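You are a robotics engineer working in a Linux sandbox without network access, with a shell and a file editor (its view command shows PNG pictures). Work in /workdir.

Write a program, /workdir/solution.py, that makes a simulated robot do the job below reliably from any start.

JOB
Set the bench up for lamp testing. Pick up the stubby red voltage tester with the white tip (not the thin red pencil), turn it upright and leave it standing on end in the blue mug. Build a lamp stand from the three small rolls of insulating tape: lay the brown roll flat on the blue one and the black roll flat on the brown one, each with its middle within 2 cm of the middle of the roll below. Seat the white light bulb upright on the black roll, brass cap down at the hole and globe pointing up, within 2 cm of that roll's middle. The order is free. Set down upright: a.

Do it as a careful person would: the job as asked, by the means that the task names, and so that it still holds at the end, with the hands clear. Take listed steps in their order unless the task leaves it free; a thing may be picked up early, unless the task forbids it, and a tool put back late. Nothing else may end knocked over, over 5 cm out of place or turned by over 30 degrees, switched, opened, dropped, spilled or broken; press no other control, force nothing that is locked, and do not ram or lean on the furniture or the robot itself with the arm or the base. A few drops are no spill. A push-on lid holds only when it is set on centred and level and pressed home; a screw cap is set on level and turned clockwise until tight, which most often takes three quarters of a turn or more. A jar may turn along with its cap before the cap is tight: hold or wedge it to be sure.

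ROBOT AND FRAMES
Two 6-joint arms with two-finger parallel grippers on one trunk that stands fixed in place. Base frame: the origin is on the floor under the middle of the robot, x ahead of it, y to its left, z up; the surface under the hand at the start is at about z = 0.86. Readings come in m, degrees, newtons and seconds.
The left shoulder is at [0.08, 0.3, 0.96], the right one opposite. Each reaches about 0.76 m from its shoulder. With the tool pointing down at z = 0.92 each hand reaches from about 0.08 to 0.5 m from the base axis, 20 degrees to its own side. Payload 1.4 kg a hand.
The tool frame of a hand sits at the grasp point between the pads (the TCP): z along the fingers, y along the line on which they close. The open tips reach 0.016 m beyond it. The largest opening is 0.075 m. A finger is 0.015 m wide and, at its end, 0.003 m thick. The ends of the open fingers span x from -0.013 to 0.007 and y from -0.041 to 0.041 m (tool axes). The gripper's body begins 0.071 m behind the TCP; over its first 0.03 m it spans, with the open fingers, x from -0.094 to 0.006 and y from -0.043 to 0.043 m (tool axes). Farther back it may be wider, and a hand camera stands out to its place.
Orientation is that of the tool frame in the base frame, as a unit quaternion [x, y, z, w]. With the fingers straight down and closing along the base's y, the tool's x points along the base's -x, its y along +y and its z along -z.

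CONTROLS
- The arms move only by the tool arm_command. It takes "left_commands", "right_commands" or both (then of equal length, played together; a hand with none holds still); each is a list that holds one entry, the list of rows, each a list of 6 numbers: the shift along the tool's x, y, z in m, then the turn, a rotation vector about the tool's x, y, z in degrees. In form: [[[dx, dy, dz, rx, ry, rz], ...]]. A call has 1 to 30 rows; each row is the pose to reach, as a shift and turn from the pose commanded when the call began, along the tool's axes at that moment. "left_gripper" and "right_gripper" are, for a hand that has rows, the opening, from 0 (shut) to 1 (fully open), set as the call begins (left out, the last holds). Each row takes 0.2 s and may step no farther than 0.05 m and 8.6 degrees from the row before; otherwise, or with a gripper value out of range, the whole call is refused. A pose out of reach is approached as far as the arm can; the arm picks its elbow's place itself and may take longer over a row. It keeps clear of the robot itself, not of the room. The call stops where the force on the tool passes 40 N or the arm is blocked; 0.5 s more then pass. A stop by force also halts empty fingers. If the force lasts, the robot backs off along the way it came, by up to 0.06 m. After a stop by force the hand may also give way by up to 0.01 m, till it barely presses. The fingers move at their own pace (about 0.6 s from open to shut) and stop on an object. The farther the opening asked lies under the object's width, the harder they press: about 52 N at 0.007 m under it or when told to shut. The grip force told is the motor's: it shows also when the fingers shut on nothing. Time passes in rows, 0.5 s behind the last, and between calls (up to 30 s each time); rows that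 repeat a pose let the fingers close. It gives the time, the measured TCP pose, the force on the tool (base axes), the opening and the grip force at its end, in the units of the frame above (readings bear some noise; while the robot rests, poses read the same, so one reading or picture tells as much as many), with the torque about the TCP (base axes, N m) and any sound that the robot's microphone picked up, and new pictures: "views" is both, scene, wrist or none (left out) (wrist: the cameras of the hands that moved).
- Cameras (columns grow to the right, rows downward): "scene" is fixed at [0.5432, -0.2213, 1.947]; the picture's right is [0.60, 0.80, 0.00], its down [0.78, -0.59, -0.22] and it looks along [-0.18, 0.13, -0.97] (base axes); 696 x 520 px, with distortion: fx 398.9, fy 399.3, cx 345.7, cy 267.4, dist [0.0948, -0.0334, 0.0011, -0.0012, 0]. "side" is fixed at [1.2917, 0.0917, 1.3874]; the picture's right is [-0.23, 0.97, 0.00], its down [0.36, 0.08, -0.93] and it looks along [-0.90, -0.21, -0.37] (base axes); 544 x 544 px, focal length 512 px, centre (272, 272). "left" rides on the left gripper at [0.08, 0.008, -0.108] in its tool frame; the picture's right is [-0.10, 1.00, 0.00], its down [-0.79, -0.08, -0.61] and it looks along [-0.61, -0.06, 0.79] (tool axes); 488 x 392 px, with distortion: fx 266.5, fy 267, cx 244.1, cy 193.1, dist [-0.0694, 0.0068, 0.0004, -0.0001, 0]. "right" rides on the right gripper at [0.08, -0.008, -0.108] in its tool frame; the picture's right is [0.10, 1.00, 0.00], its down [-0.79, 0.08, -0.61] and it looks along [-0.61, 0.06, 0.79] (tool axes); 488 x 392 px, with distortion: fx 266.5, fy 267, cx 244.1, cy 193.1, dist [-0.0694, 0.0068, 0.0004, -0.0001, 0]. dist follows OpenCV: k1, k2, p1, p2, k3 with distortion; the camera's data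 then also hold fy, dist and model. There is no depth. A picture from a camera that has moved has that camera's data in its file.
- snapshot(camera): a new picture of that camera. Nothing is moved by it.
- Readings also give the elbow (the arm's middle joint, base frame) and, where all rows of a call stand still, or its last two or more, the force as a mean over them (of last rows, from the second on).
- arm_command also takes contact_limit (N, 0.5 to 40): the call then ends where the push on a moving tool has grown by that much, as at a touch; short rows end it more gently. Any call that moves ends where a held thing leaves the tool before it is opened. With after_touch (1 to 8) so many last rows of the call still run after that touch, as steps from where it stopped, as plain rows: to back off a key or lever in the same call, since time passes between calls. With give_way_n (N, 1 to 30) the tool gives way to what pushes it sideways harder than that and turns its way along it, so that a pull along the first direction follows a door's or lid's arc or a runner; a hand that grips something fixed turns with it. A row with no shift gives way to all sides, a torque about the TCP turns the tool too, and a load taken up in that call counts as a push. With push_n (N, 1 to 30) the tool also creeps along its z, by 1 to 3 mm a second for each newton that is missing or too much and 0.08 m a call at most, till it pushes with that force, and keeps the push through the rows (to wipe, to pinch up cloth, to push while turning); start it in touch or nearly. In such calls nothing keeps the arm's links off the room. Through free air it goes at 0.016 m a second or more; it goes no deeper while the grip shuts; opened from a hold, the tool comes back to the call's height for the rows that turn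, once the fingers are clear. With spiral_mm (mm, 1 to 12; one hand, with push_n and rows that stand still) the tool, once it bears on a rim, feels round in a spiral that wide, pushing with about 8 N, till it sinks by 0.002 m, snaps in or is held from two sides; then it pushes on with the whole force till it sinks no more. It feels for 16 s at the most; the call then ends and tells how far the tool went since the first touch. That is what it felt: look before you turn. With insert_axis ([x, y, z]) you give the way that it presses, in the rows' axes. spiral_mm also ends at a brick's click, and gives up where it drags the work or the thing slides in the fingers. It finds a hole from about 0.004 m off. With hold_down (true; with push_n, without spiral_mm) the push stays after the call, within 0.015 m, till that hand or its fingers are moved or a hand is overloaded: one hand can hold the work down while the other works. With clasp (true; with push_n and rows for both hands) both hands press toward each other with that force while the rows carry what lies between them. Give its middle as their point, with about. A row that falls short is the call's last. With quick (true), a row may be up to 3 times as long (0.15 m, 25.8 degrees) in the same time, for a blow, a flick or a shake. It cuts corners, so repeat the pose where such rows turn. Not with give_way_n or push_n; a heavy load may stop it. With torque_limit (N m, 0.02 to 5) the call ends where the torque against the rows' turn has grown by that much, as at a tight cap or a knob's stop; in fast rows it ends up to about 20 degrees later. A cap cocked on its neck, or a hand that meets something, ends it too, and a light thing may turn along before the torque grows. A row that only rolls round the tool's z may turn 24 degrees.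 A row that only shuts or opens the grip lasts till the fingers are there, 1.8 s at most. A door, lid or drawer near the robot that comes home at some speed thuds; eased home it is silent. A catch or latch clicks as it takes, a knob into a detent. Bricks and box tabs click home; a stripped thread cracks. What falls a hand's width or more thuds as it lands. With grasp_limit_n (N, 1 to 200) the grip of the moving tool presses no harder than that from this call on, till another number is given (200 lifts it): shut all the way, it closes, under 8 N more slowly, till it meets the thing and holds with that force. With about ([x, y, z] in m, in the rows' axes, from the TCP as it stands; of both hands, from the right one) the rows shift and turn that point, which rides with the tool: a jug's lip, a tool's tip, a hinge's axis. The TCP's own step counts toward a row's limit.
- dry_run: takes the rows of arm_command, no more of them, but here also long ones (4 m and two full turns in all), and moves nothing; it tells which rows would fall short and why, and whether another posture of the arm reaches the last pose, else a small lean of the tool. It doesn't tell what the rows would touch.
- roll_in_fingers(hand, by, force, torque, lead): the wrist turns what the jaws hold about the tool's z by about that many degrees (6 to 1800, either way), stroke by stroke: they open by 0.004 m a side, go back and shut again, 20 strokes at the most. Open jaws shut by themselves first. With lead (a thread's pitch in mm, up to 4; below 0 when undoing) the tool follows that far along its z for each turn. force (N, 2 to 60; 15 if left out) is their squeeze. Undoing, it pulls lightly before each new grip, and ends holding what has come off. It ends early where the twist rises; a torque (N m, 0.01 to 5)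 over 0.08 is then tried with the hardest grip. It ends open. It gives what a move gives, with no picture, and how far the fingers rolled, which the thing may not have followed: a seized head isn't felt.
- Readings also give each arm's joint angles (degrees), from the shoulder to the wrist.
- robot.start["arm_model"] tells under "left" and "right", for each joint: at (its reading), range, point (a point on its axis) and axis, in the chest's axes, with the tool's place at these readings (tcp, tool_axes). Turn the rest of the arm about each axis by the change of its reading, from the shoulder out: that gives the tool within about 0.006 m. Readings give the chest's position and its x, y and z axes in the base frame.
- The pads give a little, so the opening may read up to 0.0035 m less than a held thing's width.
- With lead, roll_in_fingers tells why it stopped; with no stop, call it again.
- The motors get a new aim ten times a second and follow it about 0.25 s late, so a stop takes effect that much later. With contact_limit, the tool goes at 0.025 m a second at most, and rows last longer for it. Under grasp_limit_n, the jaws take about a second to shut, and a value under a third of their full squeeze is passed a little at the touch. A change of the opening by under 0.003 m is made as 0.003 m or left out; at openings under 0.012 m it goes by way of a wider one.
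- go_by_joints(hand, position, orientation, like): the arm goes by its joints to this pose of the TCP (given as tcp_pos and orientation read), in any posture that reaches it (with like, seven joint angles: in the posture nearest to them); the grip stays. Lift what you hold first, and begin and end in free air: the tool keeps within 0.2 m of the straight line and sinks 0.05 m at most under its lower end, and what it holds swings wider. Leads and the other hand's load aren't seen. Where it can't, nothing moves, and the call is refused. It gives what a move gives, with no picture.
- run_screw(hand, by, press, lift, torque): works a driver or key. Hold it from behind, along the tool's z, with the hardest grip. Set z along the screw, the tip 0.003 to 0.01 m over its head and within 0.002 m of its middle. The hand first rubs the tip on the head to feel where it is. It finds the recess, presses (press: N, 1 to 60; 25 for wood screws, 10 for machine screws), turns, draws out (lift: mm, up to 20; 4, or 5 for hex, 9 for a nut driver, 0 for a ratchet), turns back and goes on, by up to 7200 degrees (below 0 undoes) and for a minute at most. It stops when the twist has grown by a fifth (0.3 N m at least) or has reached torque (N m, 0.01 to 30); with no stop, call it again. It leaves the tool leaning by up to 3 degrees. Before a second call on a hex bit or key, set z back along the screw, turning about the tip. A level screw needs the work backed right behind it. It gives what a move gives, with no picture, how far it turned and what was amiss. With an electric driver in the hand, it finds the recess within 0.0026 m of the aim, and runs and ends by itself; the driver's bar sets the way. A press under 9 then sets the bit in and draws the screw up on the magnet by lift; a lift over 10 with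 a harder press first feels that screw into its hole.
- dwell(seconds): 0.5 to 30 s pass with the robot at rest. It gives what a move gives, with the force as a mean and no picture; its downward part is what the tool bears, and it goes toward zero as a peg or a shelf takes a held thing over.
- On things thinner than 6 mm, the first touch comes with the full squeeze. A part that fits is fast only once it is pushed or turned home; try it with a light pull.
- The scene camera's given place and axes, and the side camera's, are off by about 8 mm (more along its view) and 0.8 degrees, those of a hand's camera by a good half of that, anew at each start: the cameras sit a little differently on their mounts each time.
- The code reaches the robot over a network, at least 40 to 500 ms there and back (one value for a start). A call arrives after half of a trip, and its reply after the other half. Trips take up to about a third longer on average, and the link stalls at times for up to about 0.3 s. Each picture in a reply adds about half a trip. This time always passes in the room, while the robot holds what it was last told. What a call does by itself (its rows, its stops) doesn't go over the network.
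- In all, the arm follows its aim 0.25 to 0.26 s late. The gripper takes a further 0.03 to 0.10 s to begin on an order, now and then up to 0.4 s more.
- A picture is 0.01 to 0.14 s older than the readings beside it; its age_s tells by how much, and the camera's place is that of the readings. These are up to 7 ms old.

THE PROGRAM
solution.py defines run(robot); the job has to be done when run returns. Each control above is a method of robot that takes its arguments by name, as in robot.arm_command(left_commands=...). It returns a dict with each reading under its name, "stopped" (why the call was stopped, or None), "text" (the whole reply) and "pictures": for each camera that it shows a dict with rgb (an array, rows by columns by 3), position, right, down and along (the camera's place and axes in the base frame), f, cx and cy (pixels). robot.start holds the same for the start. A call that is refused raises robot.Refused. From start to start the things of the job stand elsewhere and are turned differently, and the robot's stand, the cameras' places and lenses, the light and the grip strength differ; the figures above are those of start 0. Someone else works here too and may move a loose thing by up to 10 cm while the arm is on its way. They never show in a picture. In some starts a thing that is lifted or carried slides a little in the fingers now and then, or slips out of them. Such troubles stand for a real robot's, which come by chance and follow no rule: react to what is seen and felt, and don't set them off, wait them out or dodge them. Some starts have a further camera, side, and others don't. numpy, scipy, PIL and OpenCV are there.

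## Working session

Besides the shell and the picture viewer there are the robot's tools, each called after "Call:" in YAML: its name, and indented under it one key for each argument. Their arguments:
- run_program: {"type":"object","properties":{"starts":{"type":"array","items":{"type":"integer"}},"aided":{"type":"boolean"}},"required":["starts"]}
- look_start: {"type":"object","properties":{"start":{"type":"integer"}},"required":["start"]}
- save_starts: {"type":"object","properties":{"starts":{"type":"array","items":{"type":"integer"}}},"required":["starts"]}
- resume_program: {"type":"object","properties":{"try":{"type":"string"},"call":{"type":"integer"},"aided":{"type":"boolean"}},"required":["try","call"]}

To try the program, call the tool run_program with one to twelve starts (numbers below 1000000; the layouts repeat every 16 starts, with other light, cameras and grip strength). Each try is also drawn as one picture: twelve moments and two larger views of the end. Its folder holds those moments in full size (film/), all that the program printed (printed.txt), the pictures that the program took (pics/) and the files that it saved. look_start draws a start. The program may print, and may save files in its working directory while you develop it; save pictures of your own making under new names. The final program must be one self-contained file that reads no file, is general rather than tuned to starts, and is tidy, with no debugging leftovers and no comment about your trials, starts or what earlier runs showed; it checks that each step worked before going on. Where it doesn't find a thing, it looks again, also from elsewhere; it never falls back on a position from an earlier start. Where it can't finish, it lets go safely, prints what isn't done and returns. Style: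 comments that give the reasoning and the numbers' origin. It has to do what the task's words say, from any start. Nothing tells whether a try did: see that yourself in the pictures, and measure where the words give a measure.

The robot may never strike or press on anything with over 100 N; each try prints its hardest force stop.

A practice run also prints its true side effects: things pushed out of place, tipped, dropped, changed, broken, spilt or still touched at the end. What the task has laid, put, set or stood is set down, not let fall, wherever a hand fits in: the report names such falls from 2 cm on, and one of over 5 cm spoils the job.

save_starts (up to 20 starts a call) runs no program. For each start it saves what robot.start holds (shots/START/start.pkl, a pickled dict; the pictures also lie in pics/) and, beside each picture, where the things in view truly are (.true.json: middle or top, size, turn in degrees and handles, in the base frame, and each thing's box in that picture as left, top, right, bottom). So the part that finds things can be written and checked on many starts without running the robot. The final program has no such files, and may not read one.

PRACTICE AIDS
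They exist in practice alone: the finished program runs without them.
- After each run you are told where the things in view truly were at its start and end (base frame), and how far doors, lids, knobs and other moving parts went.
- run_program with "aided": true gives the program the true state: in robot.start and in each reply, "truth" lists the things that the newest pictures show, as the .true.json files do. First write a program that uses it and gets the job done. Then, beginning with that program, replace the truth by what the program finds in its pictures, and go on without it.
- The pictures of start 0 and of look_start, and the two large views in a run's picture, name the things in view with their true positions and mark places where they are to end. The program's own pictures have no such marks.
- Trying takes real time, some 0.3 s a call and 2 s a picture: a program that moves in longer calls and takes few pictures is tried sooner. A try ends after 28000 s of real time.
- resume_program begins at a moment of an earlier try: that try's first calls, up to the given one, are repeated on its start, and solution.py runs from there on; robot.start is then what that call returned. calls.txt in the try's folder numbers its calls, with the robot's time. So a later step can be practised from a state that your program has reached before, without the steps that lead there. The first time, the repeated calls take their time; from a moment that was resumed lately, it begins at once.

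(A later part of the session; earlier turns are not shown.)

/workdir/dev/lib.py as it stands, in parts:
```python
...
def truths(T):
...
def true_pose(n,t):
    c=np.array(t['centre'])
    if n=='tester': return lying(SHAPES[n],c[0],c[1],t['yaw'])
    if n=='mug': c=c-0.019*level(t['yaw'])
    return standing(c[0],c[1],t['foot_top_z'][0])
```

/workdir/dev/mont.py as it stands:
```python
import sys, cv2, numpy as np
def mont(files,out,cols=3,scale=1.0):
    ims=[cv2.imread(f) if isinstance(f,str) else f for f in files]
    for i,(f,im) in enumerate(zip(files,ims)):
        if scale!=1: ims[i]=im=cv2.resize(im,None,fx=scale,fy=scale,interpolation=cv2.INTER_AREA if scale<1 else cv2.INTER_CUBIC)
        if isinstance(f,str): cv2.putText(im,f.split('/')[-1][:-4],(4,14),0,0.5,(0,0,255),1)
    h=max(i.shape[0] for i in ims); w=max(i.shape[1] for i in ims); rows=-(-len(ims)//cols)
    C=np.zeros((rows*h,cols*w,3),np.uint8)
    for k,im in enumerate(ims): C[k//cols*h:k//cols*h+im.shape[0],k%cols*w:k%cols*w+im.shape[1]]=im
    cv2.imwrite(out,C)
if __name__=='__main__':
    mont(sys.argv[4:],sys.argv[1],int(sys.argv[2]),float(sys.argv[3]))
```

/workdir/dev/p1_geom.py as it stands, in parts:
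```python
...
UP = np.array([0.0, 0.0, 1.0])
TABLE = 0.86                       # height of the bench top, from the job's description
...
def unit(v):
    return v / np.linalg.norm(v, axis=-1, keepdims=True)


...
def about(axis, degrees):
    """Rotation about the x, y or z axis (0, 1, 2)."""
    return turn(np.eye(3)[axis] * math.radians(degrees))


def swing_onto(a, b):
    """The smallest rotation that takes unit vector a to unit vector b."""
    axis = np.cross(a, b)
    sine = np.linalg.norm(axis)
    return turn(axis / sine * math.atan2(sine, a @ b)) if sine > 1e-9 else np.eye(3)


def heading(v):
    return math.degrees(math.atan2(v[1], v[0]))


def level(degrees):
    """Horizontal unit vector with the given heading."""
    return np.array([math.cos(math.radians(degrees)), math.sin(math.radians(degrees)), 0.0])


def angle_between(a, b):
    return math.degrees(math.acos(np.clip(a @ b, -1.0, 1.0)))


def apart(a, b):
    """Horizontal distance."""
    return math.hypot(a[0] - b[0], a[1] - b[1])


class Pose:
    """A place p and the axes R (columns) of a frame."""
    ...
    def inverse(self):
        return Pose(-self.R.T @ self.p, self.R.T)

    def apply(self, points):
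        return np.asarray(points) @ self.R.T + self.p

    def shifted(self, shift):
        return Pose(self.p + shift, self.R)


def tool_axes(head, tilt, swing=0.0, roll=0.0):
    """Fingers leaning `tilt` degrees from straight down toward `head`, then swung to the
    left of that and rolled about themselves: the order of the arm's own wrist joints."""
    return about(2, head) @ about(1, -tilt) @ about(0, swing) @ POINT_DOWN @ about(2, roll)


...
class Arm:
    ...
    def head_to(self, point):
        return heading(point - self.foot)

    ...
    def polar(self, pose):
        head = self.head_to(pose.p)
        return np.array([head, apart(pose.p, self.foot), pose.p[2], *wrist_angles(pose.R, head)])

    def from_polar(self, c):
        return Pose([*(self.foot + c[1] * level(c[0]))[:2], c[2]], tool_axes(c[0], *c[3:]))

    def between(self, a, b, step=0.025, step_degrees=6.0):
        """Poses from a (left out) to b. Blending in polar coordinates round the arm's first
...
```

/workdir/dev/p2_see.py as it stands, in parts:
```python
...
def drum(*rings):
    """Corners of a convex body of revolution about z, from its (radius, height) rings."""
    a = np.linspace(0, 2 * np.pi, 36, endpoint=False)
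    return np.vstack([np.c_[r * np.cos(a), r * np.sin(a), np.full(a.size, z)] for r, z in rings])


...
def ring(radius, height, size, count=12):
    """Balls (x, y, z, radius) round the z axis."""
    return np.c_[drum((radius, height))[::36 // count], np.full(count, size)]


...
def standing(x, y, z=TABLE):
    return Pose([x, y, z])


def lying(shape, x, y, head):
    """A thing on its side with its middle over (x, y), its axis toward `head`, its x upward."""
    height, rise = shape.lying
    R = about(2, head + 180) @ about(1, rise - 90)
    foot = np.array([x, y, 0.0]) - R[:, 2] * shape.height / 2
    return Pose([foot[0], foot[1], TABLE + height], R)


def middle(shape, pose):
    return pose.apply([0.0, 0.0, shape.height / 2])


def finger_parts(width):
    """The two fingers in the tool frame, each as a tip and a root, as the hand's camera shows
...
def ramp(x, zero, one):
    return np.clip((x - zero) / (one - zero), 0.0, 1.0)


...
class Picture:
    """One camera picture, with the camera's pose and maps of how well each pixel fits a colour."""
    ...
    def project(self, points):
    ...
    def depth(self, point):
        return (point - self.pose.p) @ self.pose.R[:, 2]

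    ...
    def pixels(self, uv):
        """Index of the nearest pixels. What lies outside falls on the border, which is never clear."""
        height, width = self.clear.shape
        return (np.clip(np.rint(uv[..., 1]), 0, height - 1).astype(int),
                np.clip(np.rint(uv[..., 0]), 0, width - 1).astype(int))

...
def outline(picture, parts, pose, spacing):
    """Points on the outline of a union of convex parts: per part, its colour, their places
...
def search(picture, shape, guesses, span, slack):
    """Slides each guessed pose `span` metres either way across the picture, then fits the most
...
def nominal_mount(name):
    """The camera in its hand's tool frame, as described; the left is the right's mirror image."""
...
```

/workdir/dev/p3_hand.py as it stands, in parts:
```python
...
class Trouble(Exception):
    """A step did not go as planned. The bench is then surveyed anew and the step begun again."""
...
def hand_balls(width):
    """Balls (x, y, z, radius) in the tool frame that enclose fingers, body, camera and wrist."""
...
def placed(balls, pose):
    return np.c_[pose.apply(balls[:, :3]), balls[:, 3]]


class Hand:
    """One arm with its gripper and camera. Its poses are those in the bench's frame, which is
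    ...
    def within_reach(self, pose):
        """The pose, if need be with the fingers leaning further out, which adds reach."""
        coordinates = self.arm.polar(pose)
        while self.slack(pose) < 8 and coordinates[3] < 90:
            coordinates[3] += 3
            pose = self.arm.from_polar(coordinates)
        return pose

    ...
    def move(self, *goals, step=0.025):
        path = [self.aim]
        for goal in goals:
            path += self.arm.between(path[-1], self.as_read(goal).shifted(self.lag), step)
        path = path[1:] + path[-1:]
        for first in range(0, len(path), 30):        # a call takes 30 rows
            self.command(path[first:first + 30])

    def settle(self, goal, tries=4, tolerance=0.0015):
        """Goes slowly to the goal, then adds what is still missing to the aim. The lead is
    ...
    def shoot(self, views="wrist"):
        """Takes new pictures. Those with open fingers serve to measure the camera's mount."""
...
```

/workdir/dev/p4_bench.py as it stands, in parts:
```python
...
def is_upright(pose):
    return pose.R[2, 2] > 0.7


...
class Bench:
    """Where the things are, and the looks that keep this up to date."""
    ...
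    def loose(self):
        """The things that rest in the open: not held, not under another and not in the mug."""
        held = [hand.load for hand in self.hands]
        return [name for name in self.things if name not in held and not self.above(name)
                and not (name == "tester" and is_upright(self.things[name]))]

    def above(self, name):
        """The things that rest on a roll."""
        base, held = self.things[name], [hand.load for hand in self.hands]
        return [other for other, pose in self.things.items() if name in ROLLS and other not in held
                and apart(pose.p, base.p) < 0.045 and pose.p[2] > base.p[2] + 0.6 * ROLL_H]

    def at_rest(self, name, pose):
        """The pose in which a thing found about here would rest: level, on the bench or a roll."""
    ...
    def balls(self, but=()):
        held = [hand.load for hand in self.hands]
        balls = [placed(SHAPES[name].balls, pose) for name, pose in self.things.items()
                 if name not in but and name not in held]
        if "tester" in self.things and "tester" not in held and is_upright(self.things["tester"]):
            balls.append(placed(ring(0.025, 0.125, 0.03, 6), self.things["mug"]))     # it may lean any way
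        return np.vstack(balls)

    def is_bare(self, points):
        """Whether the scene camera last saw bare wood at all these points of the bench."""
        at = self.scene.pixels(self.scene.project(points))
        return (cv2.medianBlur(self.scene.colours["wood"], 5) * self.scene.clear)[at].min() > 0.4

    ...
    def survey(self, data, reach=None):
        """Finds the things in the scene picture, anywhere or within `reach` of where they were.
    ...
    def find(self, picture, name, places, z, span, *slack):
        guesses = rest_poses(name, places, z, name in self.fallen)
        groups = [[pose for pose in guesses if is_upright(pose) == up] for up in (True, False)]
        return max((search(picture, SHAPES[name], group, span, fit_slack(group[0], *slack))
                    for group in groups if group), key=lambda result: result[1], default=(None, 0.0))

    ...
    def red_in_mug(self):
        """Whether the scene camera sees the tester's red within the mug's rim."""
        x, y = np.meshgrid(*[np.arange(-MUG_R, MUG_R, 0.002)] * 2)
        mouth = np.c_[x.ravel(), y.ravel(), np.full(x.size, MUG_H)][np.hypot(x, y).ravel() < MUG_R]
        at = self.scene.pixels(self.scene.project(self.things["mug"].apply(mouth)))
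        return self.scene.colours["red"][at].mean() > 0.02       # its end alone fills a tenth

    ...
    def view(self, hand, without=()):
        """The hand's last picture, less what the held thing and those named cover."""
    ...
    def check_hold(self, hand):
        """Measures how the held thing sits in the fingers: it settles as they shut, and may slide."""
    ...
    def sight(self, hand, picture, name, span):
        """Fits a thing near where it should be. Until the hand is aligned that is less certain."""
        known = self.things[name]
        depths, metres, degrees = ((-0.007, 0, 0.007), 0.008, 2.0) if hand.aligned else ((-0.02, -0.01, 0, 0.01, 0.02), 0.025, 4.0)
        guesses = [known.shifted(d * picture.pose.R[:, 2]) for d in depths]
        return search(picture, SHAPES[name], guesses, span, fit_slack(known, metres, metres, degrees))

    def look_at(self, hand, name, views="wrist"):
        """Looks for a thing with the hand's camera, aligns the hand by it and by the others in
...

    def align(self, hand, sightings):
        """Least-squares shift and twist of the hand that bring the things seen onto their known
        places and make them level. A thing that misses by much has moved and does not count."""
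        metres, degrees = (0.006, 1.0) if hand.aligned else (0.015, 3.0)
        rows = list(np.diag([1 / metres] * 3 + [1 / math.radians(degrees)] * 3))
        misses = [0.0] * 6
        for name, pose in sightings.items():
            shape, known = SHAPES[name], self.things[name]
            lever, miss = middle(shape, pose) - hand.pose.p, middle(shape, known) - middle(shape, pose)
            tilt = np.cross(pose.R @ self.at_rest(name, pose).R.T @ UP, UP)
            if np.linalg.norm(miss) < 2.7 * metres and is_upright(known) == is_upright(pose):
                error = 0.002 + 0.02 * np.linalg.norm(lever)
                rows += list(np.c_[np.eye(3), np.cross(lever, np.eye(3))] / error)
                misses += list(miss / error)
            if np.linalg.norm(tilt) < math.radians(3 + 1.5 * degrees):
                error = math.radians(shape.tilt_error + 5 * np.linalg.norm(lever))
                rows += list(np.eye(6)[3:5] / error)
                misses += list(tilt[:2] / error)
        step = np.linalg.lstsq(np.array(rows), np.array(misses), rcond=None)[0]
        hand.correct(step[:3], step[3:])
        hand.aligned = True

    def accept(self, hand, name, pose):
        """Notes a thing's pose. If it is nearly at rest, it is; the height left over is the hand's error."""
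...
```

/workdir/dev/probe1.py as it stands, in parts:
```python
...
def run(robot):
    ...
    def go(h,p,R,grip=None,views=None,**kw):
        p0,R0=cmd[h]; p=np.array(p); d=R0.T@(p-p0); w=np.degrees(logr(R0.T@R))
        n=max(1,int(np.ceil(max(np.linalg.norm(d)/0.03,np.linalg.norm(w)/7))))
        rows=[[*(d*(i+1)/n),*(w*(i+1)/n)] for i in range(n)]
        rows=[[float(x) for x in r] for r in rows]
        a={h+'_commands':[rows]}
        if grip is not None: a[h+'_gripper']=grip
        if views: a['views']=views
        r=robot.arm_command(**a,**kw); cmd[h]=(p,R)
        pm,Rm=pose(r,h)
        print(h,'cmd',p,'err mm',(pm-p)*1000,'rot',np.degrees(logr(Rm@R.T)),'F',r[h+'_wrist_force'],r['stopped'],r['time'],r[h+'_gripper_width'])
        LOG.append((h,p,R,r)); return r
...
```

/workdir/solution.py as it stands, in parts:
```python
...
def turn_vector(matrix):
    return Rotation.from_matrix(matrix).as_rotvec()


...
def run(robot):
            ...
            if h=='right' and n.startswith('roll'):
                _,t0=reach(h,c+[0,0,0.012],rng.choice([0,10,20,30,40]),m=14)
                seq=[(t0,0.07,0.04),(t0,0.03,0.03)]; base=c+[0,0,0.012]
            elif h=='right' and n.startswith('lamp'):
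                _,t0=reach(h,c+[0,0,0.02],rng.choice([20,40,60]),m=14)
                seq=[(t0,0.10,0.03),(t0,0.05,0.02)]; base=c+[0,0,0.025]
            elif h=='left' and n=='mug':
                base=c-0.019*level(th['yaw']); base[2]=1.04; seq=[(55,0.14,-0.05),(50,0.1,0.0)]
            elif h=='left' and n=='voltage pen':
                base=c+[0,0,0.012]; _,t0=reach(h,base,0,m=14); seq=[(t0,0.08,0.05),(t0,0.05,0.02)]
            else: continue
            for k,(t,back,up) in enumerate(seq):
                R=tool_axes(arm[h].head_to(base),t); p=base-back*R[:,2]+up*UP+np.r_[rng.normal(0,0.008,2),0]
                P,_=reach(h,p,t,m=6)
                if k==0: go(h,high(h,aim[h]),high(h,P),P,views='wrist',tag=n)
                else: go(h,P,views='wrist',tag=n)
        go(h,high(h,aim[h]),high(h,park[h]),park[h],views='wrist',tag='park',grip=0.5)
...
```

```bash
cd /workdir/dev; cat > p5_plan.py <<'E'


# ----------------------------------------------------------------------------- planning

@dataclass
class Grip:
    """How a kind of thing is held: always across its axis, `height` above its foot."""
    height: float
    width: float
    opening: float
    force: float
    entry: float         # from this far back the open fingers are clear of it
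    lean: float          # the angle between fingers and axis that shows it best to the camera


# A roll is taken low, with the tips just off its underside. The bulb is taken gently at its
# widest ring. The tester is taken far from its switch, and so near the tip that the fingers
# stay above the mug's rim while its butt stands on the mug's floor.
ROLL_GRIP = Grip(0.0145, 2 * ROLL_R, OPEN, 25.0, 0.04, 25.0)
GRIPS = {"brown roll": ROLL_GRIP, "black roll": ROLL_GRIP, "blue roll": ROLL_GRIP,
         "bulb": Grip(BULB_WAIST - 0.002, 2 * BULB_R, OPEN, 15.0, 0.06, 30.0),
         "tester": Grip(0.104, TESTER_W - 0.002, 0.044, 45.0, 0.04, 80.0)}
BASES = {"tester": "mug", "brown roll": "blue roll", "black roll": "brown roll", "bulb": "black roll"}
STYLES = [(lean, flip) for lean in range(0, 111, 5) for flip in (0, 180)]
SPINS = np.arange(0, 360, 5)
SPIN_AXES = np.array([about(2, spin) for spin in SPINS])


@dataclass
class Plan:
    cost: float
    grasp: Pose          # the tool in the thing's frame
    stop: Pose = None    # where the thing is laid down first, if one grip cannot do the step


def nominal_grasp(name, style):
    """The tool in the thing's frame: fingers at `lean` to its axis, camera toward its foot or flipped."""
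    return Pose([0.0, 0.0, GRIPS[name].height], tool_axes(0, style[0], 0, style[1])) @ Pose(-PAD)


def entry_pose(name, tool):
    """Where the last straight move onto a thing begins. It comes in at a slant of at least 48
    degrees, so that a round thing which is a little off is funnelled in, not landed on."""
    slant = max(0.0, 48 - angle_between(tool.R[:, 2], -UP))
    return tool.shifted(-GRIPS[name].entry * tool.R @ about(1, -slant) @ UP)


def hover_pose(name, tool, final):
    """The tool over its goal, with the held thing 2 cm above whatever it goes onto or into."""
    return tool.shifted((0.02 + (MUG_H - MUG_FLOOR if name == "tester" and final else 0.0)) * UP)


class Planner:
    """Chooses grips, viewpoints and ways that are within reach and clear of the things."""

    def __init__(self, bench):
        self.bench = bench

    def front(self):
        """The bench's edge runs close in front of the nearest things: nothing is carried beyond."""
        return min(pose.p[0] for pose in self.bench.things.values())

    @staticmethod
    def gaps(hand, pose, obstacles, width=None):
        """For each ball of the hand, the room left to the things and to the bench."""
        balls = hand.balls(pose, width)
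        below = balls[:, 2] - balls[:, 3] - TABLE
        below[:FINGER_BALLS] = 1.0
        beside = (cdist(balls[:, :3], obstacles[:, :3]) - obstacles[:, 3]).min(1) - balls[:, 3]
        return np.minimum(below, beside)

    def room(self, hand, pose, obstacles):
        """The least room that the hand and what it holds have."""
        room = self.gaps(hand, pose, obstacles).min()
        if hand.load:
            balls = placed(SHAPES[hand.load].balls, pose @ hand.hold)
            beside = cdist(balls[:, :3], obstacles[:, :3]) - obstacles[:, 3] - balls[:, 3:]
            room = min(room, beside.min(), (balls[:, 2] - balls[:, 3]).min() - TABLE)
        return room

    def strain(self, hand, poses, obstacles, width, least_slack):
        """A cost for working at these poses: nearness to the arm's limits and to things."""
        cost = 0.0
        for pose in poses:
            slack = hand.slack(pose)
            if slack < least_slack:
                return math.inf
            gaps = self.gaps(hand, pose, obstacles, width)
            if gaps.min() < 0.0:
                return math.inf
            cost += ramp(slack, 25, 0) ** 2 + (ramp(gaps, 0.03, 0.0) ** 3).sum()
        swing, roll = hand.arm.polar(poses[0])[4:]
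        return cost + (swing / 50) ** 2 + (roll / 150) ** 2

    # ------------------------------------------------------------------ grips

    def picks(self, hand, name, pose, styles):
        """The cheapest way to take the thing at this pose in each style: {style: (cost, grasp)}."""
        shape, grip, obstacles = SHAPES[name], GRIPS[name], self.bench.balls(but=[name])
        floor = pose.apply(shape.corners())[:, 2].min()
        fingers, best = np.vstack(finger_parts(grip.opening)), {}
        for style in styles:
            nominal = nominal_grasp(name, style)
            axes = pose.R @ SPIN_AXES @ nominal.R
            usable = (axes[:, 2, 2] < -0.3) & (abs(axes[:, 2, 1]) < 0.36)     # from above, jaws about level
            if is_upright(pose):
                usable &= SPINS % 10 == 0
            for spin in SPIN_AXES[usable]:
                tool = pose @ Pose(np.zeros(3), spin) @ nominal
                lift = max(0.0, floor + 0.003 - tool.apply(fingers)[:, 2].min())
                tool = tool.shifted(lift * UP)
                cost = self.strain(hand, [tool, entry_pose(name, tool)], obstacles, grip.opening, 6)
                cost += (lift / 0.005) ** 2 + (tool.R[2, 1] / 0.25) ** 2 + ((style[0] - grip.lean) / 50) ** 2
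                if lift < 0.009 and cost < best.get(style, [math.inf])[0]:
                    best[style] = (cost, pose.inverse() @ tool)
        return best

    def goals(self, name, stop=None):
        """The poses in which the thing may be set down, for a hand that comes along their x."""
        if stop is not None:
            return [stop @ Pose(np.zeros(3), about(2, spin)) for spin in ((0, 180) if not is_upright(stop) else SPINS[::2])]
        base = self.bench.things[BASES[name]].p
        if name == "tester":
            # Its rounded butt gives it no sure stand, so it is leant toward the mug's far side,
            # where it then has only a few millimetres to tip before it rests on the rim.
            return [Pose(base + 0.006 * level(head) + (MUG_FLOOR + 0.001) * UP, about(2, head) @ about(1, 7))
                    for head in SPINS[::2]]
        return [Pose(base + ROLL_H * UP, axes) for axes in SPIN_AXES[::2]]

    def placing(self, hand, name, hold, goals, least_slack=6):
        """The cheapest of the goals for a thing held like this: (cost, tool pose)."""
        grasp, obstacles = hold.inverse(), self.bench.balls(but=[name])
        grasp = Pose(np.zeros(3), about(2, 90 - heading(grasp.R[:, 1]))) @ grasp
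        tools = [goal @ grasp for goal in goals]
        return min(((self.strain(hand, [tool, entry_pose(name, tool)], obstacles, GRIPS[name].opening, least_slack), tool)
                    for tool in tools if tool.R[2, 2] < 0.1), key=lambda entry: entry[0], default=(math.inf, None))

    def stops(self, name, pose):
        """Bare places on the bench where the thing could be laid down, the nearest first."""
        shape, others = SHAPES[name], self.bench.balls(but=[name])
        centre, steps = middle(shape, pose), np.arange(-0.2, 0.201, 0.04)
        own = placed(shape.balls, pose)
        for dx, dy in sorted(itertools.product(steps, steps), key=lambda d: math.hypot(*d)):
            x, y = centre[0] + dx, centre[1] + dy
            for stop in [standing(x, y)] if is_upright(pose) else [lying(shape, x, y, a) for a in range(0, 360, 20)]:
                balls = placed(shape.balls, stop)
                if (cdist(balls[:, :2], others[:, :2]) - others[:, 3]).min() < 0.05:
                    continue
                margin = (balls[:, None, :3] * [1, 1, 0] + drum((0.04, TABLE))[::6]).reshape(-1, 3)
                if self.bench.is_bare(margin[(cdist(margin[:, :2], own[:, :2]) - own[:, 3]).min(1) > 0.012]):
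                    yield stop

    def plan(self, hand, name):
        """The best way for this hand to do the step with one grip, or else the first half of two."""
        pose, goals = self.bench.things[name], self.goals(name)
        holds = {style: nominal_grasp(name, style).inverse() for style in STYLES}
        ends = {style: self.placing(hand, name, holds[style], goals)[0] for style in STYLES}
        ends = {style: cost for style, cost in ends.items() if cost < math.inf}
        starts = self.picks(hand, name, pose, STYLES)
        plans = [Plan(cost + ends[style], grasp) for style, (cost, grasp) in starts.items() if style in ends]
        if starts and ends and min((plan.cost for plan in plans), default=math.inf) > min(ends.values()) + 4:
            for stop in self.stops(name, pose):
                second = min((cost + ends[style] for style, (cost, _) in self.picks(hand, name, stop, ends).items()),
                             default=math.inf)
                if second < math.inf:
                    first = min((Plan(cost + self.placing(hand, name, holds[style], self.goals(name, stop))[0], grasp, stop)
                                 for style, (cost, grasp) in starts.items()), key=lambda plan: plan.cost)
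                    first.cost += second + 2
                    plans += [first] if first.cost < math.inf else []
                if len(plans) > 40:
                    break
        return min(plans, key=lambda plan: plan.cost, default=None)

    # ------------------------------------------------------------------ viewpoints and ways

    def viewpoint(self, hand, near, names, margin=0.0, floor=TABLE):
        """A pose close to `near`, with the whole hand above `floor`, from which its camera has the
        named things in view, past the fingers and the load, even if they are `margin` off."""
        picture, obstacles = self.bench.view(hand), self.bench.balls()
        corners = np.vstack([self.bench.things[name].apply(SHAPES[name].corners()[::5]) for name in names])
        corners = (corners[:, None] + drum((margin + 0.006, 0.0))[::9]).reshape(-1, 3)
        start, now, ranked = hand.arm.polar(near), hand.pose, []
        for back, side, up, dip in itertools.product(np.arange(0, 0.19, 0.03), (0, -0.04, 0.04, -0.08, 0.08, -0.12, 0.12),
                                                     np.arange(-0.03, 0.16, 0.03), (0, 15, 30, -15)):
            pose = hand.arm.from_polar(start + [math.degrees(side / start[1]), -back, up, -dip, 0, 0])
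            seen = picture.clear[picture.pixels(picture.project((now @ pose.inverse()).apply(corners)))].mean()
            cost = math.hypot(back, side, up) + 0.0015 * abs(dip) + 0.5 * (1 - seen)
            if hand.load:      # should it slip out, it is to fall a short way, and onto the bench
                cost += up + 5 * max(0.0, self.front() + 0.03 - (pose @ hand.hold).p[0])
            ranked.append((cost, pose))
        for _, pose in sorted(ranked, key=lambda entry: entry[0]):
            if hand.slack(pose) > 6 and self.lowest(hand, pose) > floor and self.room(hand, pose, obstacles) > 0.02:
                return pose
        raise Trouble(f"there is no clear view of the {names[0]}")

    @staticmethod
    def lowest(hand, pose):
        balls = placed(hand_balls(hand.width), pose)
        if hand.load:
            balls = np.vstack([balls, placed(SHAPES[hand.load].balls, pose @ hand.hold)])
        return (balls[:, 2] - balls[:, 3]).min()

    def way(self, hand, goal):
        """Waypoints to the goal: straight if that is clear, else up, across and down. A load stays
        as low as it can. An empty hand goes far only above the mug and the bulb, as they may
        have been moved since they were seen."""
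        start, obstacles = hand.pose, self.bench.balls()
        far = not hand.load and apart(start.p, goal.p) > 0.2
        ends = [(pose.p, self.room(hand, pose, obstacles) - 0.002) for pose in (start, goal)]
        ranked = []
        for floor in TABLE + np.arange(0.12 if far else 0.0, 0.24, 0.02):
            points = [hand.within_reach(pose.shifted(max(0.0, floor - self.lowest(hand, pose)) * UP))
                      for pose in (start, goal)] if floor > TABLE else []
            points = [start] + points + [goal]
            path = [pose for a, b in zip(points, points[1:]) for pose in hand.arm.between(a, b, 0.015)]
            # 2.5 cm of room, but near its ends a way cannot have much more than they have.
            spare = min(self.room(hand, pose, obstacles)
                        - min(0.025, *(room + 0.3 * np.linalg.norm(pose.p - p) for p, room in ends)) for pose in path)
            if spare >= 0:
                return points[1:]
            ranked.append((spare - 0.02 * (floor - TABLE), points[1:]))
        spare, points = max(ranked, key=lambda entry: entry[0])
        if spare < -0.02:
            raise Trouble("there is no clear way")
        return points
E
cat > p6_job.py <<'E'


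# ----------------------------------------------------------------------------- the job

STEPS = {"tester": "stand the voltage tester in the mug", "brown roll": "lay the brown roll on the blue one",
         "black roll": "lay the black roll on the brown one", "bulb": "seat the bulb on the black roll"}
CENTRED = 0.012      # the job allows 2 cm; the rest is left for errors of measurement
TRIES = 7            # for each step


class Job:
    def __init__(self, robot):
        self.robot = robot
        self.hands = [Hand(robot, "right"), Hand(robot, "left")]
        self.bench = Bench(robot, self.hands)
        self.planner = Planner(self.bench)
        self.origin = None         # where the held thing was taken from

    # ------------------------------------------------------------------ getting about

    def travel(self, hand, goal):
        points = self.planner.way(hand, goal)
        if np.linalg.norm(goal.p - hand.pose.p) > 0.1:
            hand.lag = np.zeros(3)
        hand.move(*points, step=0.018 if hand.load else 0.028)

    def park(self, hand):
        if np.linalg.norm(hand.pose.p - hand.parking.p) > 0.04:
            self.travel(hand, hand.parking)

    def overview(self, needed=SHAPES):
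        """Parks both arms and finds the things anew; with the hands' cameras, if one is missing."""
        for hand in self.hands:
            self.park(hand)
        for _ in range(2):
            seen = self.bench.survey(self.robot.snapshot(camera="scene")["pictures"]["scene"])
            missing = [name for name in needed if name not in seen
                       and (name not in self.bench.things or name in self.bench.loose())]
            if not missing:
                return
        for hand, head, (out, tilt) in itertools.product(self.hands, (-25, 0, 25), ((0.38, 10), (0.5, 35))):
            if missing:
                self.park(next(other for other in self.hands if other is not hand))
                self.travel(hand, hand.within_reach(hand.arm.from_polar([head, out, TABLE + 0.23, tilt, 0, 0])))
                missing = [name for name in missing if not self.bench.scan(hand, name)]
        for name in missing:
            self.bench.things.pop(name, None)
        for hand in self.hands:
            self.park(hand)

    def begin(self):
        """The hands start low among the things: straight up first, then back and aside."""
        for hand in self.hands:
            lifted = hand.pose.shifted(0.07 * UP)
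            drawn_in = hand.arm.from_polar([hand.arm.head_to(lifted.p), *hand.arm.polar(hand.parking)[1:]])
            hand.move(lifted, drawn_in, hand.parking, step=0.028)
            hand.shoot()
        self.overview()

    # ------------------------------------------------------------------ one step

    def transfer(self, name):
        """Takes the thing and sets it down: at its goal, or where a better grip can be had."""
        things = self.bench.things
        plan = None
        for hand in sorted(self.hands, key=lambda hand: max(apart(hand.arm.foot, things[n].p) for n in (name, BASES[name]))):
            plan = self.planner.plan(hand, name)
            if plan:
                break
        if plan is None:
            raise Trouble(f"neither hand can take the {name} to the {BASES[name]}")
        self.park(next(other for other in self.hands if other is not hand))
        plan = self.reach_for(hand, name, plan)
        self.take(hand, name)
        if plan.stop is None:
            self.deliver(hand, name)
        else:
            self.lay_down(hand, name, plan.stop)

    def reach_for(self, hand, name, plan):
        """Brings the open fingers round the thing, looking again after every move."""
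        things, shape = self.bench.things, SHAPES[name]
        if hand.width < OPEN - 0.002:
            hand.grip(OPEN)
        top = things[name].apply(shape.corners())[:, 2].max()
        entry = entry_pose(name, things[name] @ plan.grasp)
        self.travel(hand, self.planner.viewpoint(hand, entry, [name], margin=0.02, floor=top + 0.03))
        inside = False
        for look in range(12):
            moved = self.bench.look_at(hand, name)
            if moved is None:
                raise Trouble(f"the {name} is not where it was")
            if look == 0 or moved > 0.012:
                if inside:
                    hand.move(entry_pose(name, hand.pose), step=0.01)
                plan, inside = self.planner.plan(hand, name), False
                if plan is None:
                    raise Trouble(f"the {name} is out of reach of the {hand.name} hand")
            grasp = things[name] @ plan.grasp
            goal = grasp if inside else entry_pose(name, grasp)
            miss = (hand.pose.inverse() @ goal).p
            if inside and np.linalg.norm(miss) < 0.003 + 0.0005 * look:
                return plan
            if not inside and np.linalg.norm(miss) > 0.02:
                self.travel(hand, goal)
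            elif not inside and abs(miss[1]) < 0.002 + 0.0003 * look:
                if GRIPS[name].opening < hand.width - 0.003:
                    hand.grip(GRIPS[name].opening)
                goal, inside = grasp, True
            hand.settle(goal)
        raise Trouble(f"the fingers do not get round the {name}")

    def take(self, hand, name):
        grip, pose = GRIPS[name], self.bench.things[name]
        self.bench.fallen.add(name)
        hand.grip(0.0, grasp_limit_n=grip.force)
        if abs(hand.width - grip.width) > 0.007:
            raise Trouble(f"the fingers shut to {1000 * hand.width:.0f} mm, which is not the {name}")
        hold = hand.pose.inverse() @ pose
        grasp = hold.inverse()
        squared = swing_onto(hold.R[:, 2], unit(hold.R[:, 2] * [1, 0, 1]))     # the pads centre and square it
        hold = Pose(squared @ hold.p, squared @ hold.R)
        if name == "tester":
            hold = hold @ Pose(np.zeros(3), about(2, (heading(grasp.R[:, 1]) + 45) % 90 - 45))
        hand.load, hand.hold, self.origin = name, Pose(hold.p * [1, 0, 1], hold.R), pose
        hand.move(hand.within_reach(hand.pose.shifted(0.03 * UP)), step=0.01)
        self.bench.survey(hand.shoot("both")["scene"], reach=0.14)
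        self.bench.check_hold(hand)

    def placing(self, hand, name, stop=None):
        """The tool's pose for setting the held thing down."""
        cost, tool = self.planner.placing(hand, name, hand.hold, self.planner.goals(name, stop), least_slack=2)
        if cost == math.inf:
            raise Trouble(f"the {name} cannot be set down as it is held")
        return tool

    def deliver(self, hand, name):
        base, things = BASES[name], self.bench.things
        for _ in range(4):
            hover = hover_pose(name, self.placing(hand, name), True)
            self.travel(hand, self.planner.viewpoint(hand, hover, [base], margin=0.005))
            moved = self.bench.look_at(hand, base, "both")
            if moved is None:
                raise Trouble(f"the {base} is not where it was")
            if moved > 0.03:
                continue
            tool = self.placing(hand, name)
            hover = hand.within_reach(hover_pose(name, tool, True))
            self.travel(hand, hover)
            hand.settle(hover, tries=2, tolerance=0.003)
            # From here the load may hide its goal; if so, the look before holds.
            if (self.bench.look_at(hand, base, "both") or 0.0) < 0.012:
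                break
        else:
            raise Trouble(f"the {base} keeps moving")
        tool = self.placing(hand, name)
        self.set_down(hand, name, tool, hover_pose(name, tool, True))
        if name == "tester":
            self.overview(needed=["mug"])
            if not self.bench.red_in_mug():
                raise Trouble("the tester is not seen in the mug")
        else:
            self.travel(hand, self.planner.viewpoint(hand, hand.pose, [name, base]))
            self.bench.inspect(hand, name, base)

    def lay_down(self, hand, name, stop):
        tool = self.placing(hand, name, stop)
        hover = hand.within_reach(hover_pose(name, tool, False))
        self.travel(hand, hover)
        hand.shoot()
        self.bench.check_hold(hand)
        self.set_down(hand, name, self.placing(hand, name, stop), hover)
        self.bench.things[name] = self.bench.at_rest(name, stop)

    def set_down(self, hand, name, tool, hover):
        """Lowers the load till it should just bear, lets go and backs out the way it came in."""
        hand.settle(hand.within_reach(hover), tries=2, tolerance=0.002)
        hand.settle(tool.shifted(-0.001 * UP), tries=2)
        self.bench.things[name] = tool @ hand.hold
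        hand.load = None
        hand.grip(GRIPS[name].opening)
        hand.move(entry_pose(name, tool), step=0.008)

    # ------------------------------------------------------------------ the whole

    def is_done(self, name):
        things = self.bench.things
        if name not in things or BASES[name] not in things:
            return False
        pose, base = things[name], things[BASES[name]]
        if name == "tester":
            return is_upright(pose) and apart(pose.p, base.p) < MUG_R
        return (apart(pose.p, base.p) < CENTRED and abs(pose.p[2] - base.p[2] - ROLL_H) < 0.006
                and angle_between(pose.R[:, 2], UP) < 6)

    def next_step(self, tries):
        """The tester comes first, so that no hand works beside the finished lamp stand."""
        for name, base in BASES.items():
            ready = name in self.bench.things and base in self.bench.things and (base not in BASES or self.is_done(base))
            if ready and not self.is_done(name) and tries[name] < TRIES and not self.bench.above(name):
                return name
        return None

    def recover(self):
        """Puts back what is held, frees the fingers, and looks at the whole bench again."""
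        for hand in self.hands:
            if hand.load:
                try:
                    self.lay_down(hand, hand.load, self.origin)
                except Trouble as trouble:
                    print("Putting it back:", trouble)
            if np.linalg.norm(hand.pose.p - hand.parking.p) > 0.04:
                hand.load = None
                hand.grip(OPEN)
                hand.move(hand.within_reach(hand.pose.shifted(0.02 * UP - 0.04 * hand.pose.R[:, 2])), step=0.01)
        self.overview()

    def work(self):
        self.begin()
        tries = dict.fromkeys(STEPS, 0)
        while True:
            name = self.next_step(tries)
            if name is None:
                self.overview()
                if self.next_step(tries) is None:
                    break
                continue
            tries[name] += 1
            try:
                self.transfer(name)
            except Trouble as trouble:
                print(f"While trying to {STEPS[name]}: {trouble}.")
                self.recover()


def run(robot):
    job = Job(robot)
    job.work()
    undone = [text for name, text in STEPS.items() if not job.is_done(name)]
    print("Not done: " + "; ".join(undone) + "." if undone else "The bench is set up for lamp testing.")
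E
python - <<'E'
s=open('p4_bench.py').read()
s=s.replace('''    def align(self, hand, sightings):''','''    def inspect(self, hand, name, base):
        """Measures, in one picture, where a thing that was just set down is and the roll under it."""
        hand.shoot()
        pose, score = self.sight(hand, self.view(hand), name, 0.024)
        if score < 0.3:
            raise Trouble(f"the {name} is not where it was set down")
        self.things[name] = pose
        under, score = self.sight(hand, self.view(hand, without=[name]), base, 0.015)
        if score > 0.3:
            pose = pose.shifted((self.things[base].p - under.p) * [1, 1, 0])
        self.accept(hand, name, pose)
        self.fallen.discard(name)

    def scan(self, hand, name):
        """Searches all of the bench that the hand's camera shows."""
        hand.shoot()
        places = itertools.product(np.arange(0.34, 0.87, 0.03), np.arange(-0.54, 0.55, 0.03))
        pose, score = self.find(self.view(hand), name, list(places), TABLE, 0.018, 0.02, 0.015, 4.0)
        if score > 0.55:
            self.things[name] = self.at_rest(name, pose)
        return score > 0.55

    def align(self, hand, sightings):''')
s=s.replace("balls = [placed(SHAPES[name].balls, pose) for name, pose in self.things.items()\n                 if name not in but and name not in held]","balls = [[[0.0, 0.0, 0.0, 0.0]]]       # never empty\n        balls += [placed(SHAPES[name].balls, pose) for name, pose in self.things.items()\n                  if name not in but and name not in held]")
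open('p4_bench.py','w').write(s)
E
cat > t_plan.py <<'E'
from lib import *
class R: pass
for s in map(int,sys.argv[1:]):
    st=pickle.load(open(f'/workdir/shots/{s}/start.pkl','rb')); T={}
    for f in sorted(glob.glob(f'/workdir/shots/{s}/pics/*.true.json')):
        th=json.load(open(f))['things']
        if sum(t['name'].startswith('roll') for t in th)==3: T.update(truths(th))
        else: T.update({k:v for k,v in truths(th).items() if 'roll' not in k})
    r=R(); r.start=st; job=Job(r); B=job.bench; B.scene=Picture(st['pictures']['scene'])
    off=search(B.scene,SHAPES['mug'],[true_pose('mug',T['mug'])],0.03,[.02,.02,.0005,.1,.1,.1])[0].p-true_pose('mug',T['mug']).p; off[2]=0
    B.scene.pose=B.scene.pose.shifted(-off)
    for n,t in T.items(): B.things[n]=true_pose(n,t)
    B.things['mug'].R=about(2,T['mug']['yaw']); out=[]
    for n in ('tester','tester','brown roll','black roll','bulb'):
        if job.is_done(n): continue
        h=job.hands[n=='tester']; t=time.time(); p=job.planner.plan(h,n)
        if p is None: out.append(f'{n} NONE'); continue
        g=B.things[n]@p.grasp; c,tool=job.planner.placing(h,n,p.grasp.inverse(),job.planner.goals(n,p.stop))
        f=lambda q:','.join('%.0f'%v for v in h.arm.polar(q)[3:])
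        out.append(f"{n[:3]} c{p.cost:.1f} [{f(g)}]>[{f(tool)}] gap{1000*job.planner.gaps(h,tool,B.balls([n]),GRIPS[n].opening)[2:].min():.0f}"+(f" skew{math.degrees(math.asin(g.R[2,1])):.0f} STOP({middle(SHAPES[n],p.stop)[0]:.2f},{middle(SHAPES[n],p.stop)[1]:.2f},{heading(p.stop.R[:,2]):.0f}) {time.time()-t:.0f}s" if p.stop else ''))
        B.things[n]=p.stop or job.planner.goals(n)[0]
    print(s,' | '.join(out))
E
time python t_plan.py $(seq 0 15)
```

```text
0 tes c6.5 [14,-5,18]>[5,14,-68] gap30 skew-0 STOP(0.49,0.21,60) 15s | tes c3.0 [-2,-5,-69]>[78,-4,1] gap14 | bro c0.7 [30,-1,1]>[30,-2,3] gap23 | bla c0.7 [30,-1,2]>[30,-2,3] gap23 | bul c0.2 [50,2,-2]>[50,-3,2] gap51
1 tes c3.7 [0,-0,-32]>[83,3,-0] gap9 | bro c0.9 [35,-2,3]>[33,14,-20] gap23 | bla c0.9 [40,2,-2]>[39,9,-11] gap22 | bul c0.3 [55,3,-2]>[55,3,-2] gap26
2 tester NONE | tester NONE | bro c1.0 [40,1,-1]>[40,-4,5] gap22 | bla c1.2 [40,-0,0]>[40,-4,5] gap22 | bul c1.1 [65,-1,1]>[65,4,-2] gap58
3 tes c8.2 [20,-1,3]>[11,-17,56] gap65 skew-0 STOP(0.51,0.14,-80) 3s | tes c4.7 [4,3,58]>[83,-3,0] gap9 | bro c0.7 [25,-0,1]>[25,-1,2] gap24 | bla c0.7 [30,-0,0]>[30,-1,2] gap23 | bul c0.2 [50,-3,2]>[50,-2,1] gap69
4 tes c2.4 [-4,3,31]>[78,3,-1] gap14 | bro c0.7 [25,-1,2]>[25,4,-9] gap24 | bla c0.7 [25,1,-3]>[25,4,-9] gap24 | bul c0.0 [30,-2,3]>[30,-0,0] gap71
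5 tes c6.7 [9,13,52]>[78,0,-0] gap14 | bro c0.7 [35,-3,4]>[35,2,-3] gap23 | bla c0.7 [35,2,-3]>[35,2,-3] gap23 | bul c0.0 [40,-2,2]>[40,2,-3] gap70
6 tes c5.9 [14,-6,22]>[3,15,-80] gap65 skew-0 STOP(0.47,0.28,80) 2s | tes c2.2 [-2,-10,-79]>[73,-1,0] gap16 | bro c0.7 [30,2,-3]>[30,-4,6] gap23 | bla c0.7 [29,-7,12]>[30,-4,6] gap23 | bul c0.3 [55,-3,2]>[55,2,-2] gap69
7 tes c3.2 [3,-6,-72]>[78,-2,0] gap14 | bro c0.7 [25,1,-3]>[24,8,-18] gap24 | bla c0.8 [35,3,-4]>[35,-0,0] gap23 | bul c0.0 [35,-2,2]>[35,-0,0] gap40
8 tes c2.6 [-1,-5,-79]>[78,-3,1] gap14 | bro c0.8 [25,-2,5]>[23,-9,21] gap24 | bla c0.7 [25,-0,1]>[24,-5,12] gap24 | bul c0.0 [35,0,-1]>[35,-2,2] gap71
9 tes c5.5 [5,2,-25]>[1,5,-79] gap64 skew0 STOP(0.50,0.18,-120) 4s | tes c2.3 [3,15,101]>[68,-3,1] gap17 | bro c0.7 [20,0,-1]>[20,-0,1] gap24 | bla c0.7 [20,0,-1]>[20,-0,1] gap24 | bul c0.0 [30,1,-1]>[30,-1,1] gap71
10 tes c2.3 [5,-14,-111]>[68,3,-1] gap17 | bro c0.7 [30,0,-1]>[30,-3,5] gap23 | bla c0.7 [30,0,-0]>[30,-3,5] gap23 | bul c0.0 [40,-2,3]>[40,2,-3] gap70
11 tes c4.6 [39,9,-11]>[34,-49,-131] gap12 | bro c0.7 [25,2,-4]>[25,-2,3] gap24 | bla c0.7 [25,1,-2]>[25,-2,3] gap24 | bul c0.2 [50,-2,2]>[50,-3,2] gap69
12 tes c3.3 [-0,-0,25]>[83,-6,1] gap9 | bro c0.8 [40,2,-2]>[40,3,-3] gap22 | bla c0.8 [40,1,-2]>[40,3,-3] gap22 | bul c0.4 [60,2,-1]>[60,4,-2] gap67
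13 tes c4.5 [3,4,39]>[83,0,-0] gap9 | bro c0.7 [20,2,-5]>[20,-0,1] gap24 | bla c0.7 [25,-1,2]>[25,-1,1] gap24 | bul c0.1 [45,4,-4]>[45,-1,1] gap70
14 tes c4.4 [11,-9,-95]>[73,1,-0] gap16 | bro c0.7 [20,1,-2]>[20,0,-1] gap24 | bla c0.8 [20,-1,2]>[20,0,-1] gap24 | bul c0.3 [55,6,-4]>[55,1,-1] gap68
15 tes c6.3 [-0,-5,4]>[83,7,-1] gap9 | bro c1.9 [40,2,-2]>[40,-3,3] gap5 | bla c1.1 [40,-3,4]>[39,-9,11] gap23 | bul c0.2 [50,-0,0]>[50,-3,3] gap69
real	1m0.204s
user	1m0.028s
sys	0m0.193s
```

```bash
cd /workdir/dev; cat > debug.py <<'E'


# ---- development only
import time as _t, pickle as _pk, traceback as _tb
np.set_printoptions(precision=1, suppress=True, linewidth=200)
_LOG=[]; _IMS=[]; _S={'n':0,'t':0,'truth':{}}; _SHOTS=[]
def _log(*a): _LOG.append(f"[{_S['n']} {_S['t']:.0f}] "+' '.join(str(x) for x in a))
def _mm(v): return np.round(1000*np.asarray(v),1)
class _Proxy:
    def __init__(s,r): s._r=r; s.start=r.start; s.Refused=r.Refused; s._truth(r.start)
    def _truth(s,rep):
        for t in rep.get('truth') or []:
            n=t['name']
            if n.startswith(('roll of ins','lamp')) or n in('mug','voltage pen'):
                k=(n,tuple(np.round(np.array(t['centre'])/0.004)))
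                if k not in _S['truth']: _S['truth'][k]=1; _log('      TRUTH',n[:7],t['centre'],'yaw',t.get('yaw'),'tilt',t.get('tilt'),t.get('foot_top_z'))
    def __getattr__(s,n):
        f=getattr(s._r,n)
        def g(**k):
            rep=f(**k); _S['n']+=1; _S['t']=rep.get('time',_S['t']); s._truth(rep)
            if rep.get('stopped'): _log('STOPPED',rep['stopped'],'|',rep['text'][:400])
            for line in rep.get('text','').split('\n'):
                if 'sound' in line.lower() or 'heard' in line.lower(): _log('SOUND',line[:200])
            _S['rep']=rep
            return rep
        return g
def _overlay(picture,items,label):
    im=np.ascontiguousarray(np.asarray(picture.data['rgb'])[:,:,::-1]).copy()
    for name,pose,col in items:
        for _,_,uv,_ in outline(picture,SHAPES[name].parts,pose,5):
            for q in uv: cv2.circle(im,(int(round(np.clip(q[0],-99,999))),int(round(np.clip(q[1],-99,999)))),1,col,-1)
    im=im[::-1,::-1].copy() if im.shape[1]<500 else im
    im=cv2.resize(im,(366,294),interpolation=cv2.INTER_AREA); cv2.putText(im,f"{_S['n']} "+label,(3,14),0,0.5,(0,0,255),2); _IMS.append(im)
def _wrap(cls,name,after=None,before=None):
    f=getattr(cls,name)
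    def g(*a,**k):
        if before: before(*a,**k)
        r=f(*a,**k)
        if after: after(r,*a,**k)
        return r
    setattr(cls,name,g)
def _items(b,h): return [(n,h.pose@h.hold if n==h.load else p,(0,255,255) if n==h.load else (0,255,0)) for n,p in b.things.items() if (n==h.load or h.picture(None).depth(p.p)>0.05)]
def _keep(b,h,tag,name):
    _SHOTS.append(dict(n=_S['n'],tag=tag,name=name,hand=h.name,shot={**h.shot,'rgb':cv2.imencode('.png',np.asarray(h.shot['rgb']))[1]},pose=(h.pose.p,h.pose.R),mount=(h.mount.p,h.mount.R),width=h.width,load=h.load,hold=(h.hold.p,h.hold.R) if h.hold else None,things={n:(p.p,p.R) for n,p in b.things.items()}))
def _look(r,b,h,name,*a):
    _log('look',name,'moved',None if r is None else round(1000*r,1),'at',_mm(b.things[name].p),'rel',_mm((h.pose.inverse()@b.things[name]).p),'shift',_mm(h.shift),'twist',np.degrees(h.twist),'scores',_S.pop('sc',''))
    _overlay(b.view(h),_items(b,h),name); _keep(b,h,'look',name)
_wrap(Bench,'look_at',_look,lambda *a:_S.pop('sc',''))
_wrap(Bench,'sight',lambda r,b,h,p,n,s:_S.__setitem__('sc',_S.get('sc','')+f' {n[:3]}:{r[1]:.2f}'))
_wrap(Bench,'find',lambda r,b,p,n,*a:_S.__setitem__('sc',_S.get('sc','')+f' WIDE-{n[:3]}:{r[1]:.2f}'))
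def _insp(r,b,h,name,base):
    _log('inspect',name,'off',_mm(b.things[name].p-b.things[base].p),'tilt %.1f'%angle_between(b.things[name].R[:,2],UP),'scores',_S.pop('sc','')); _overlay(b.view(h),_items(b,h),'inspect'); _keep(b,h,'inspect',name)
_wrap(Bench,'inspect',_insp,lambda *a:_S.pop('sc',''))
def _hold(r,b,h):
    g=h.hold.inverse(); _log('hold',h.load,r,'pad in thing',_mm(g.apply(PAD)),'lean %.1f'%angle_between(g.R[:,2],-UP),'side %.1f'%math.degrees(math.asin(h.hold.R[1,2])),'w %.1f'%(1000*h.width)); _keep(b,h,'hold',h.load)
    if not r or _S.get('held')!=h.load: _overlay(b.view(h),_items(b,h),'hold '+str(r))
    _S['held']=h.load
_wrap(Bench,'check_hold',_hold)
def _surv(r,b,data,reach=None):
    _log('survey',reach,[n[:3] for n in r],_S.pop('sc',''),*([] if reach else [f'{n[:3]}{_mm(p.p)}' for n,p in b.things.items()]))
    if reach is None: _overlay(b.scene,[(n,p,(0,255,0)) for n,p in b.things.items()],'survey')
_wrap(Bench,'survey',_surv,lambda *a,**k:_S.pop('sc',''))
def _force(h): return _S['rep'].get(h.name+'_wrist_force')
_wrap(Hand,'settle',lambda r,h,g,**k:_log('  settle calls',_S['n']-_S['n0'],'miss',_mm(g.p-h.pose.p),'rot',np.degrees(turn_vector(g.R@h.pose.R.T)),'lag',_mm(h.lag),'F',_force(h)),lambda *a,**k:_S.__setitem__('n0',_S['n']))
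_wrap(Hand,'grip',lambda r,h,w,**k:_log('  grip',w,'->',round(1000*h.width,1),'N',_S['rep'].get(h.name+'_gripper_force'),'F',_force(h)))
_wrap(Job,'travel',lambda r,j,h,g:_log('  travel',h.name,_mm(g.p),h.arm.polar(g)[3:],'miss',_mm(g.p-h.pose.p)))
_wrap(Job,'transfer',None,lambda j,n:_log('=====',n))
_wrap(Job,'begin',lambda r,j:_log('mounts',*[(_mm(h.mount.p-nominal_mount(h.name).p),round(float(h.mount_score),2)) for h in j.hands]))
_wrap(Job,'recover',None,lambda j:_log('RECOVER',_tb.format_exc().strip().split('\n')[-1]))
_wrap(Planner,'plan',lambda p,pl,h,n:_log('plan',h.name,n,p and ('cost %.1f'%p.cost,h.arm.polar(pl.bench.things[n]@p.grasp)[3:],'stop',p.stop and (_mm(middle(SHAPES[n],p.stop)),round(heading(p.stop.R[:,2]))))))
_run=run
def run(robot):
    t=_t.time()
    try: _run(_Proxy(robot))
    except Exception: _log(_tb.format_exc()); print(_tb.format_exc()[-600:])
    finally:
        _log('real %.0f s cpu %.0f s'%(_t.time()-t,_t.process_time())); open('log.txt','w').write('\n'.join(_LOG)+'\n'); _pk.dump(_SHOTS,open('shots.pkl','wb'))
        for k in range(0,len(_IMS),20):
            ims=_IMS[k:k+20]; ims+=[np.zeros_like(ims[0])]*(-len(ims)%4)
            cv2.imwrite(f'dbg{k//20}.jpg',np.vstack([np.hstack(ims[i:i+4]) for i in range(0,len(ims),4)]))
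E
cat > build.sh <<'E'
cd /workdir/dev
if [ "$1" = final ]; then cat p[0-9]_*.py > ../solution.py; else cat p[0-9]_*.py debug.py > ../solution.py; fi
python -c "import ast;ast.parse(open('../solution.py').read())" && wc -l ../solution.py
E
sh build.sh
```

```text
1441 ../solution.py
```

Call:
run_program:
  starts: [4]
  aided: true

```text
start 4: the program ran to its end; ended at 227 s after 135 calls; force stops 0; side effects: none; picture: runs/004_start4/film.png
truly, at the start (base frame, m): voltage pen middle [0.4, 0.147, 0.87], turned -58.0 degrees; mug middle [0.589, 0.181, 0.907], turned 14.0 degrees; roll of insulating tape middle [0.386, -0.229, 0.869], turned 91.0 degrees; roll of insulating tape middle [0.512, -0.035, 0.869], turned -11.0 degrees; roll of insulating tape middle [0.392, -0.048, 0.869], turned 4.0 degrees; lamp marked a middle [0.587, -0.172, 0.906], turned 103.0 degrees; voltage pen power switch middle [0.381, 0.177, 0.884], turned to -7.0 degrees (shut -7.0, open 7.0); right rail screw middle [0.741, 0.27, 0.903], slid to 0.0 (shut 0.0, open 0.016); carcass rail middle [0.75, 0.35, 0.878], turned -93.0 degrees; right rail bracket middle [0.754, 0.27, 0.903], turned to -0.0 degrees (shut 0.0, open 90.0); left rail screw middle [0.749, 0.43, 0.903], slid to 0.0 (shut 0.0, open 0.016); left dowel middle [0.744, 0.14, 0.906], slid to 0.0 (shut 0.0, open 0.012); left rail bracket middle [0.762, 0.429, 0.903], turned to -0.0 degrees (shut 0.0, open 90.0); dowelled rail middle [0.75, 0.07, 0.878], turned -85.0 degrees
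truly, at the end (base frame, m): voltage pen middle [0.557, 0.178, 0.94], turned 174.0 degrees; mug middle [0.589, 0.182, 0.907], turned 14.0 degrees; roll of insulating tape middle [0.512, -0.036, 0.888], turned 117.0 degrees; roll of insulating tape middle [0.512, -0.035, 0.869], turned -11.0 degrees; roll of insulating tape middle [0.512, -0.037, 0.907], turned -6.0 degrees; lamp marked a middle [0.514, -0.035, 0.963], turned 113.0 degrees
truly, parts that move: voltage pen power switch turns from -7 (shut) to 7 (open) degrees: -7 at the start, -7 to -7 on the way, -7 at the end; right rail screw slides from 0 (shut) to 16 (open) mm: 0 at the start, 0 to 0 on the way, 0 at the end; right rail bracket turns from 0 (shut) to 90 (open) degrees: -0 at the start, -0 to -0 on the way, -0 at the end; left rail screw slides from 0 (shut) to 16 (open) mm: 0 at the start, 0 to 0 on the way, 0 at the end; left dowel slides from 0 (shut) to 12 (open) mm: 0 at the start, 0 to 0 on the way, 0 at the end; left rail bracket turns from 0 (shut) to 90 (open) degrees: -0 at the start, -0 to -0 on the way, -0 at the end; right dowel slides from 0 (shut) to 12 (open) mm: 0 at the start, 0 to 0 on the way, 0 at the end
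The bench is set up for lamp testing.
```

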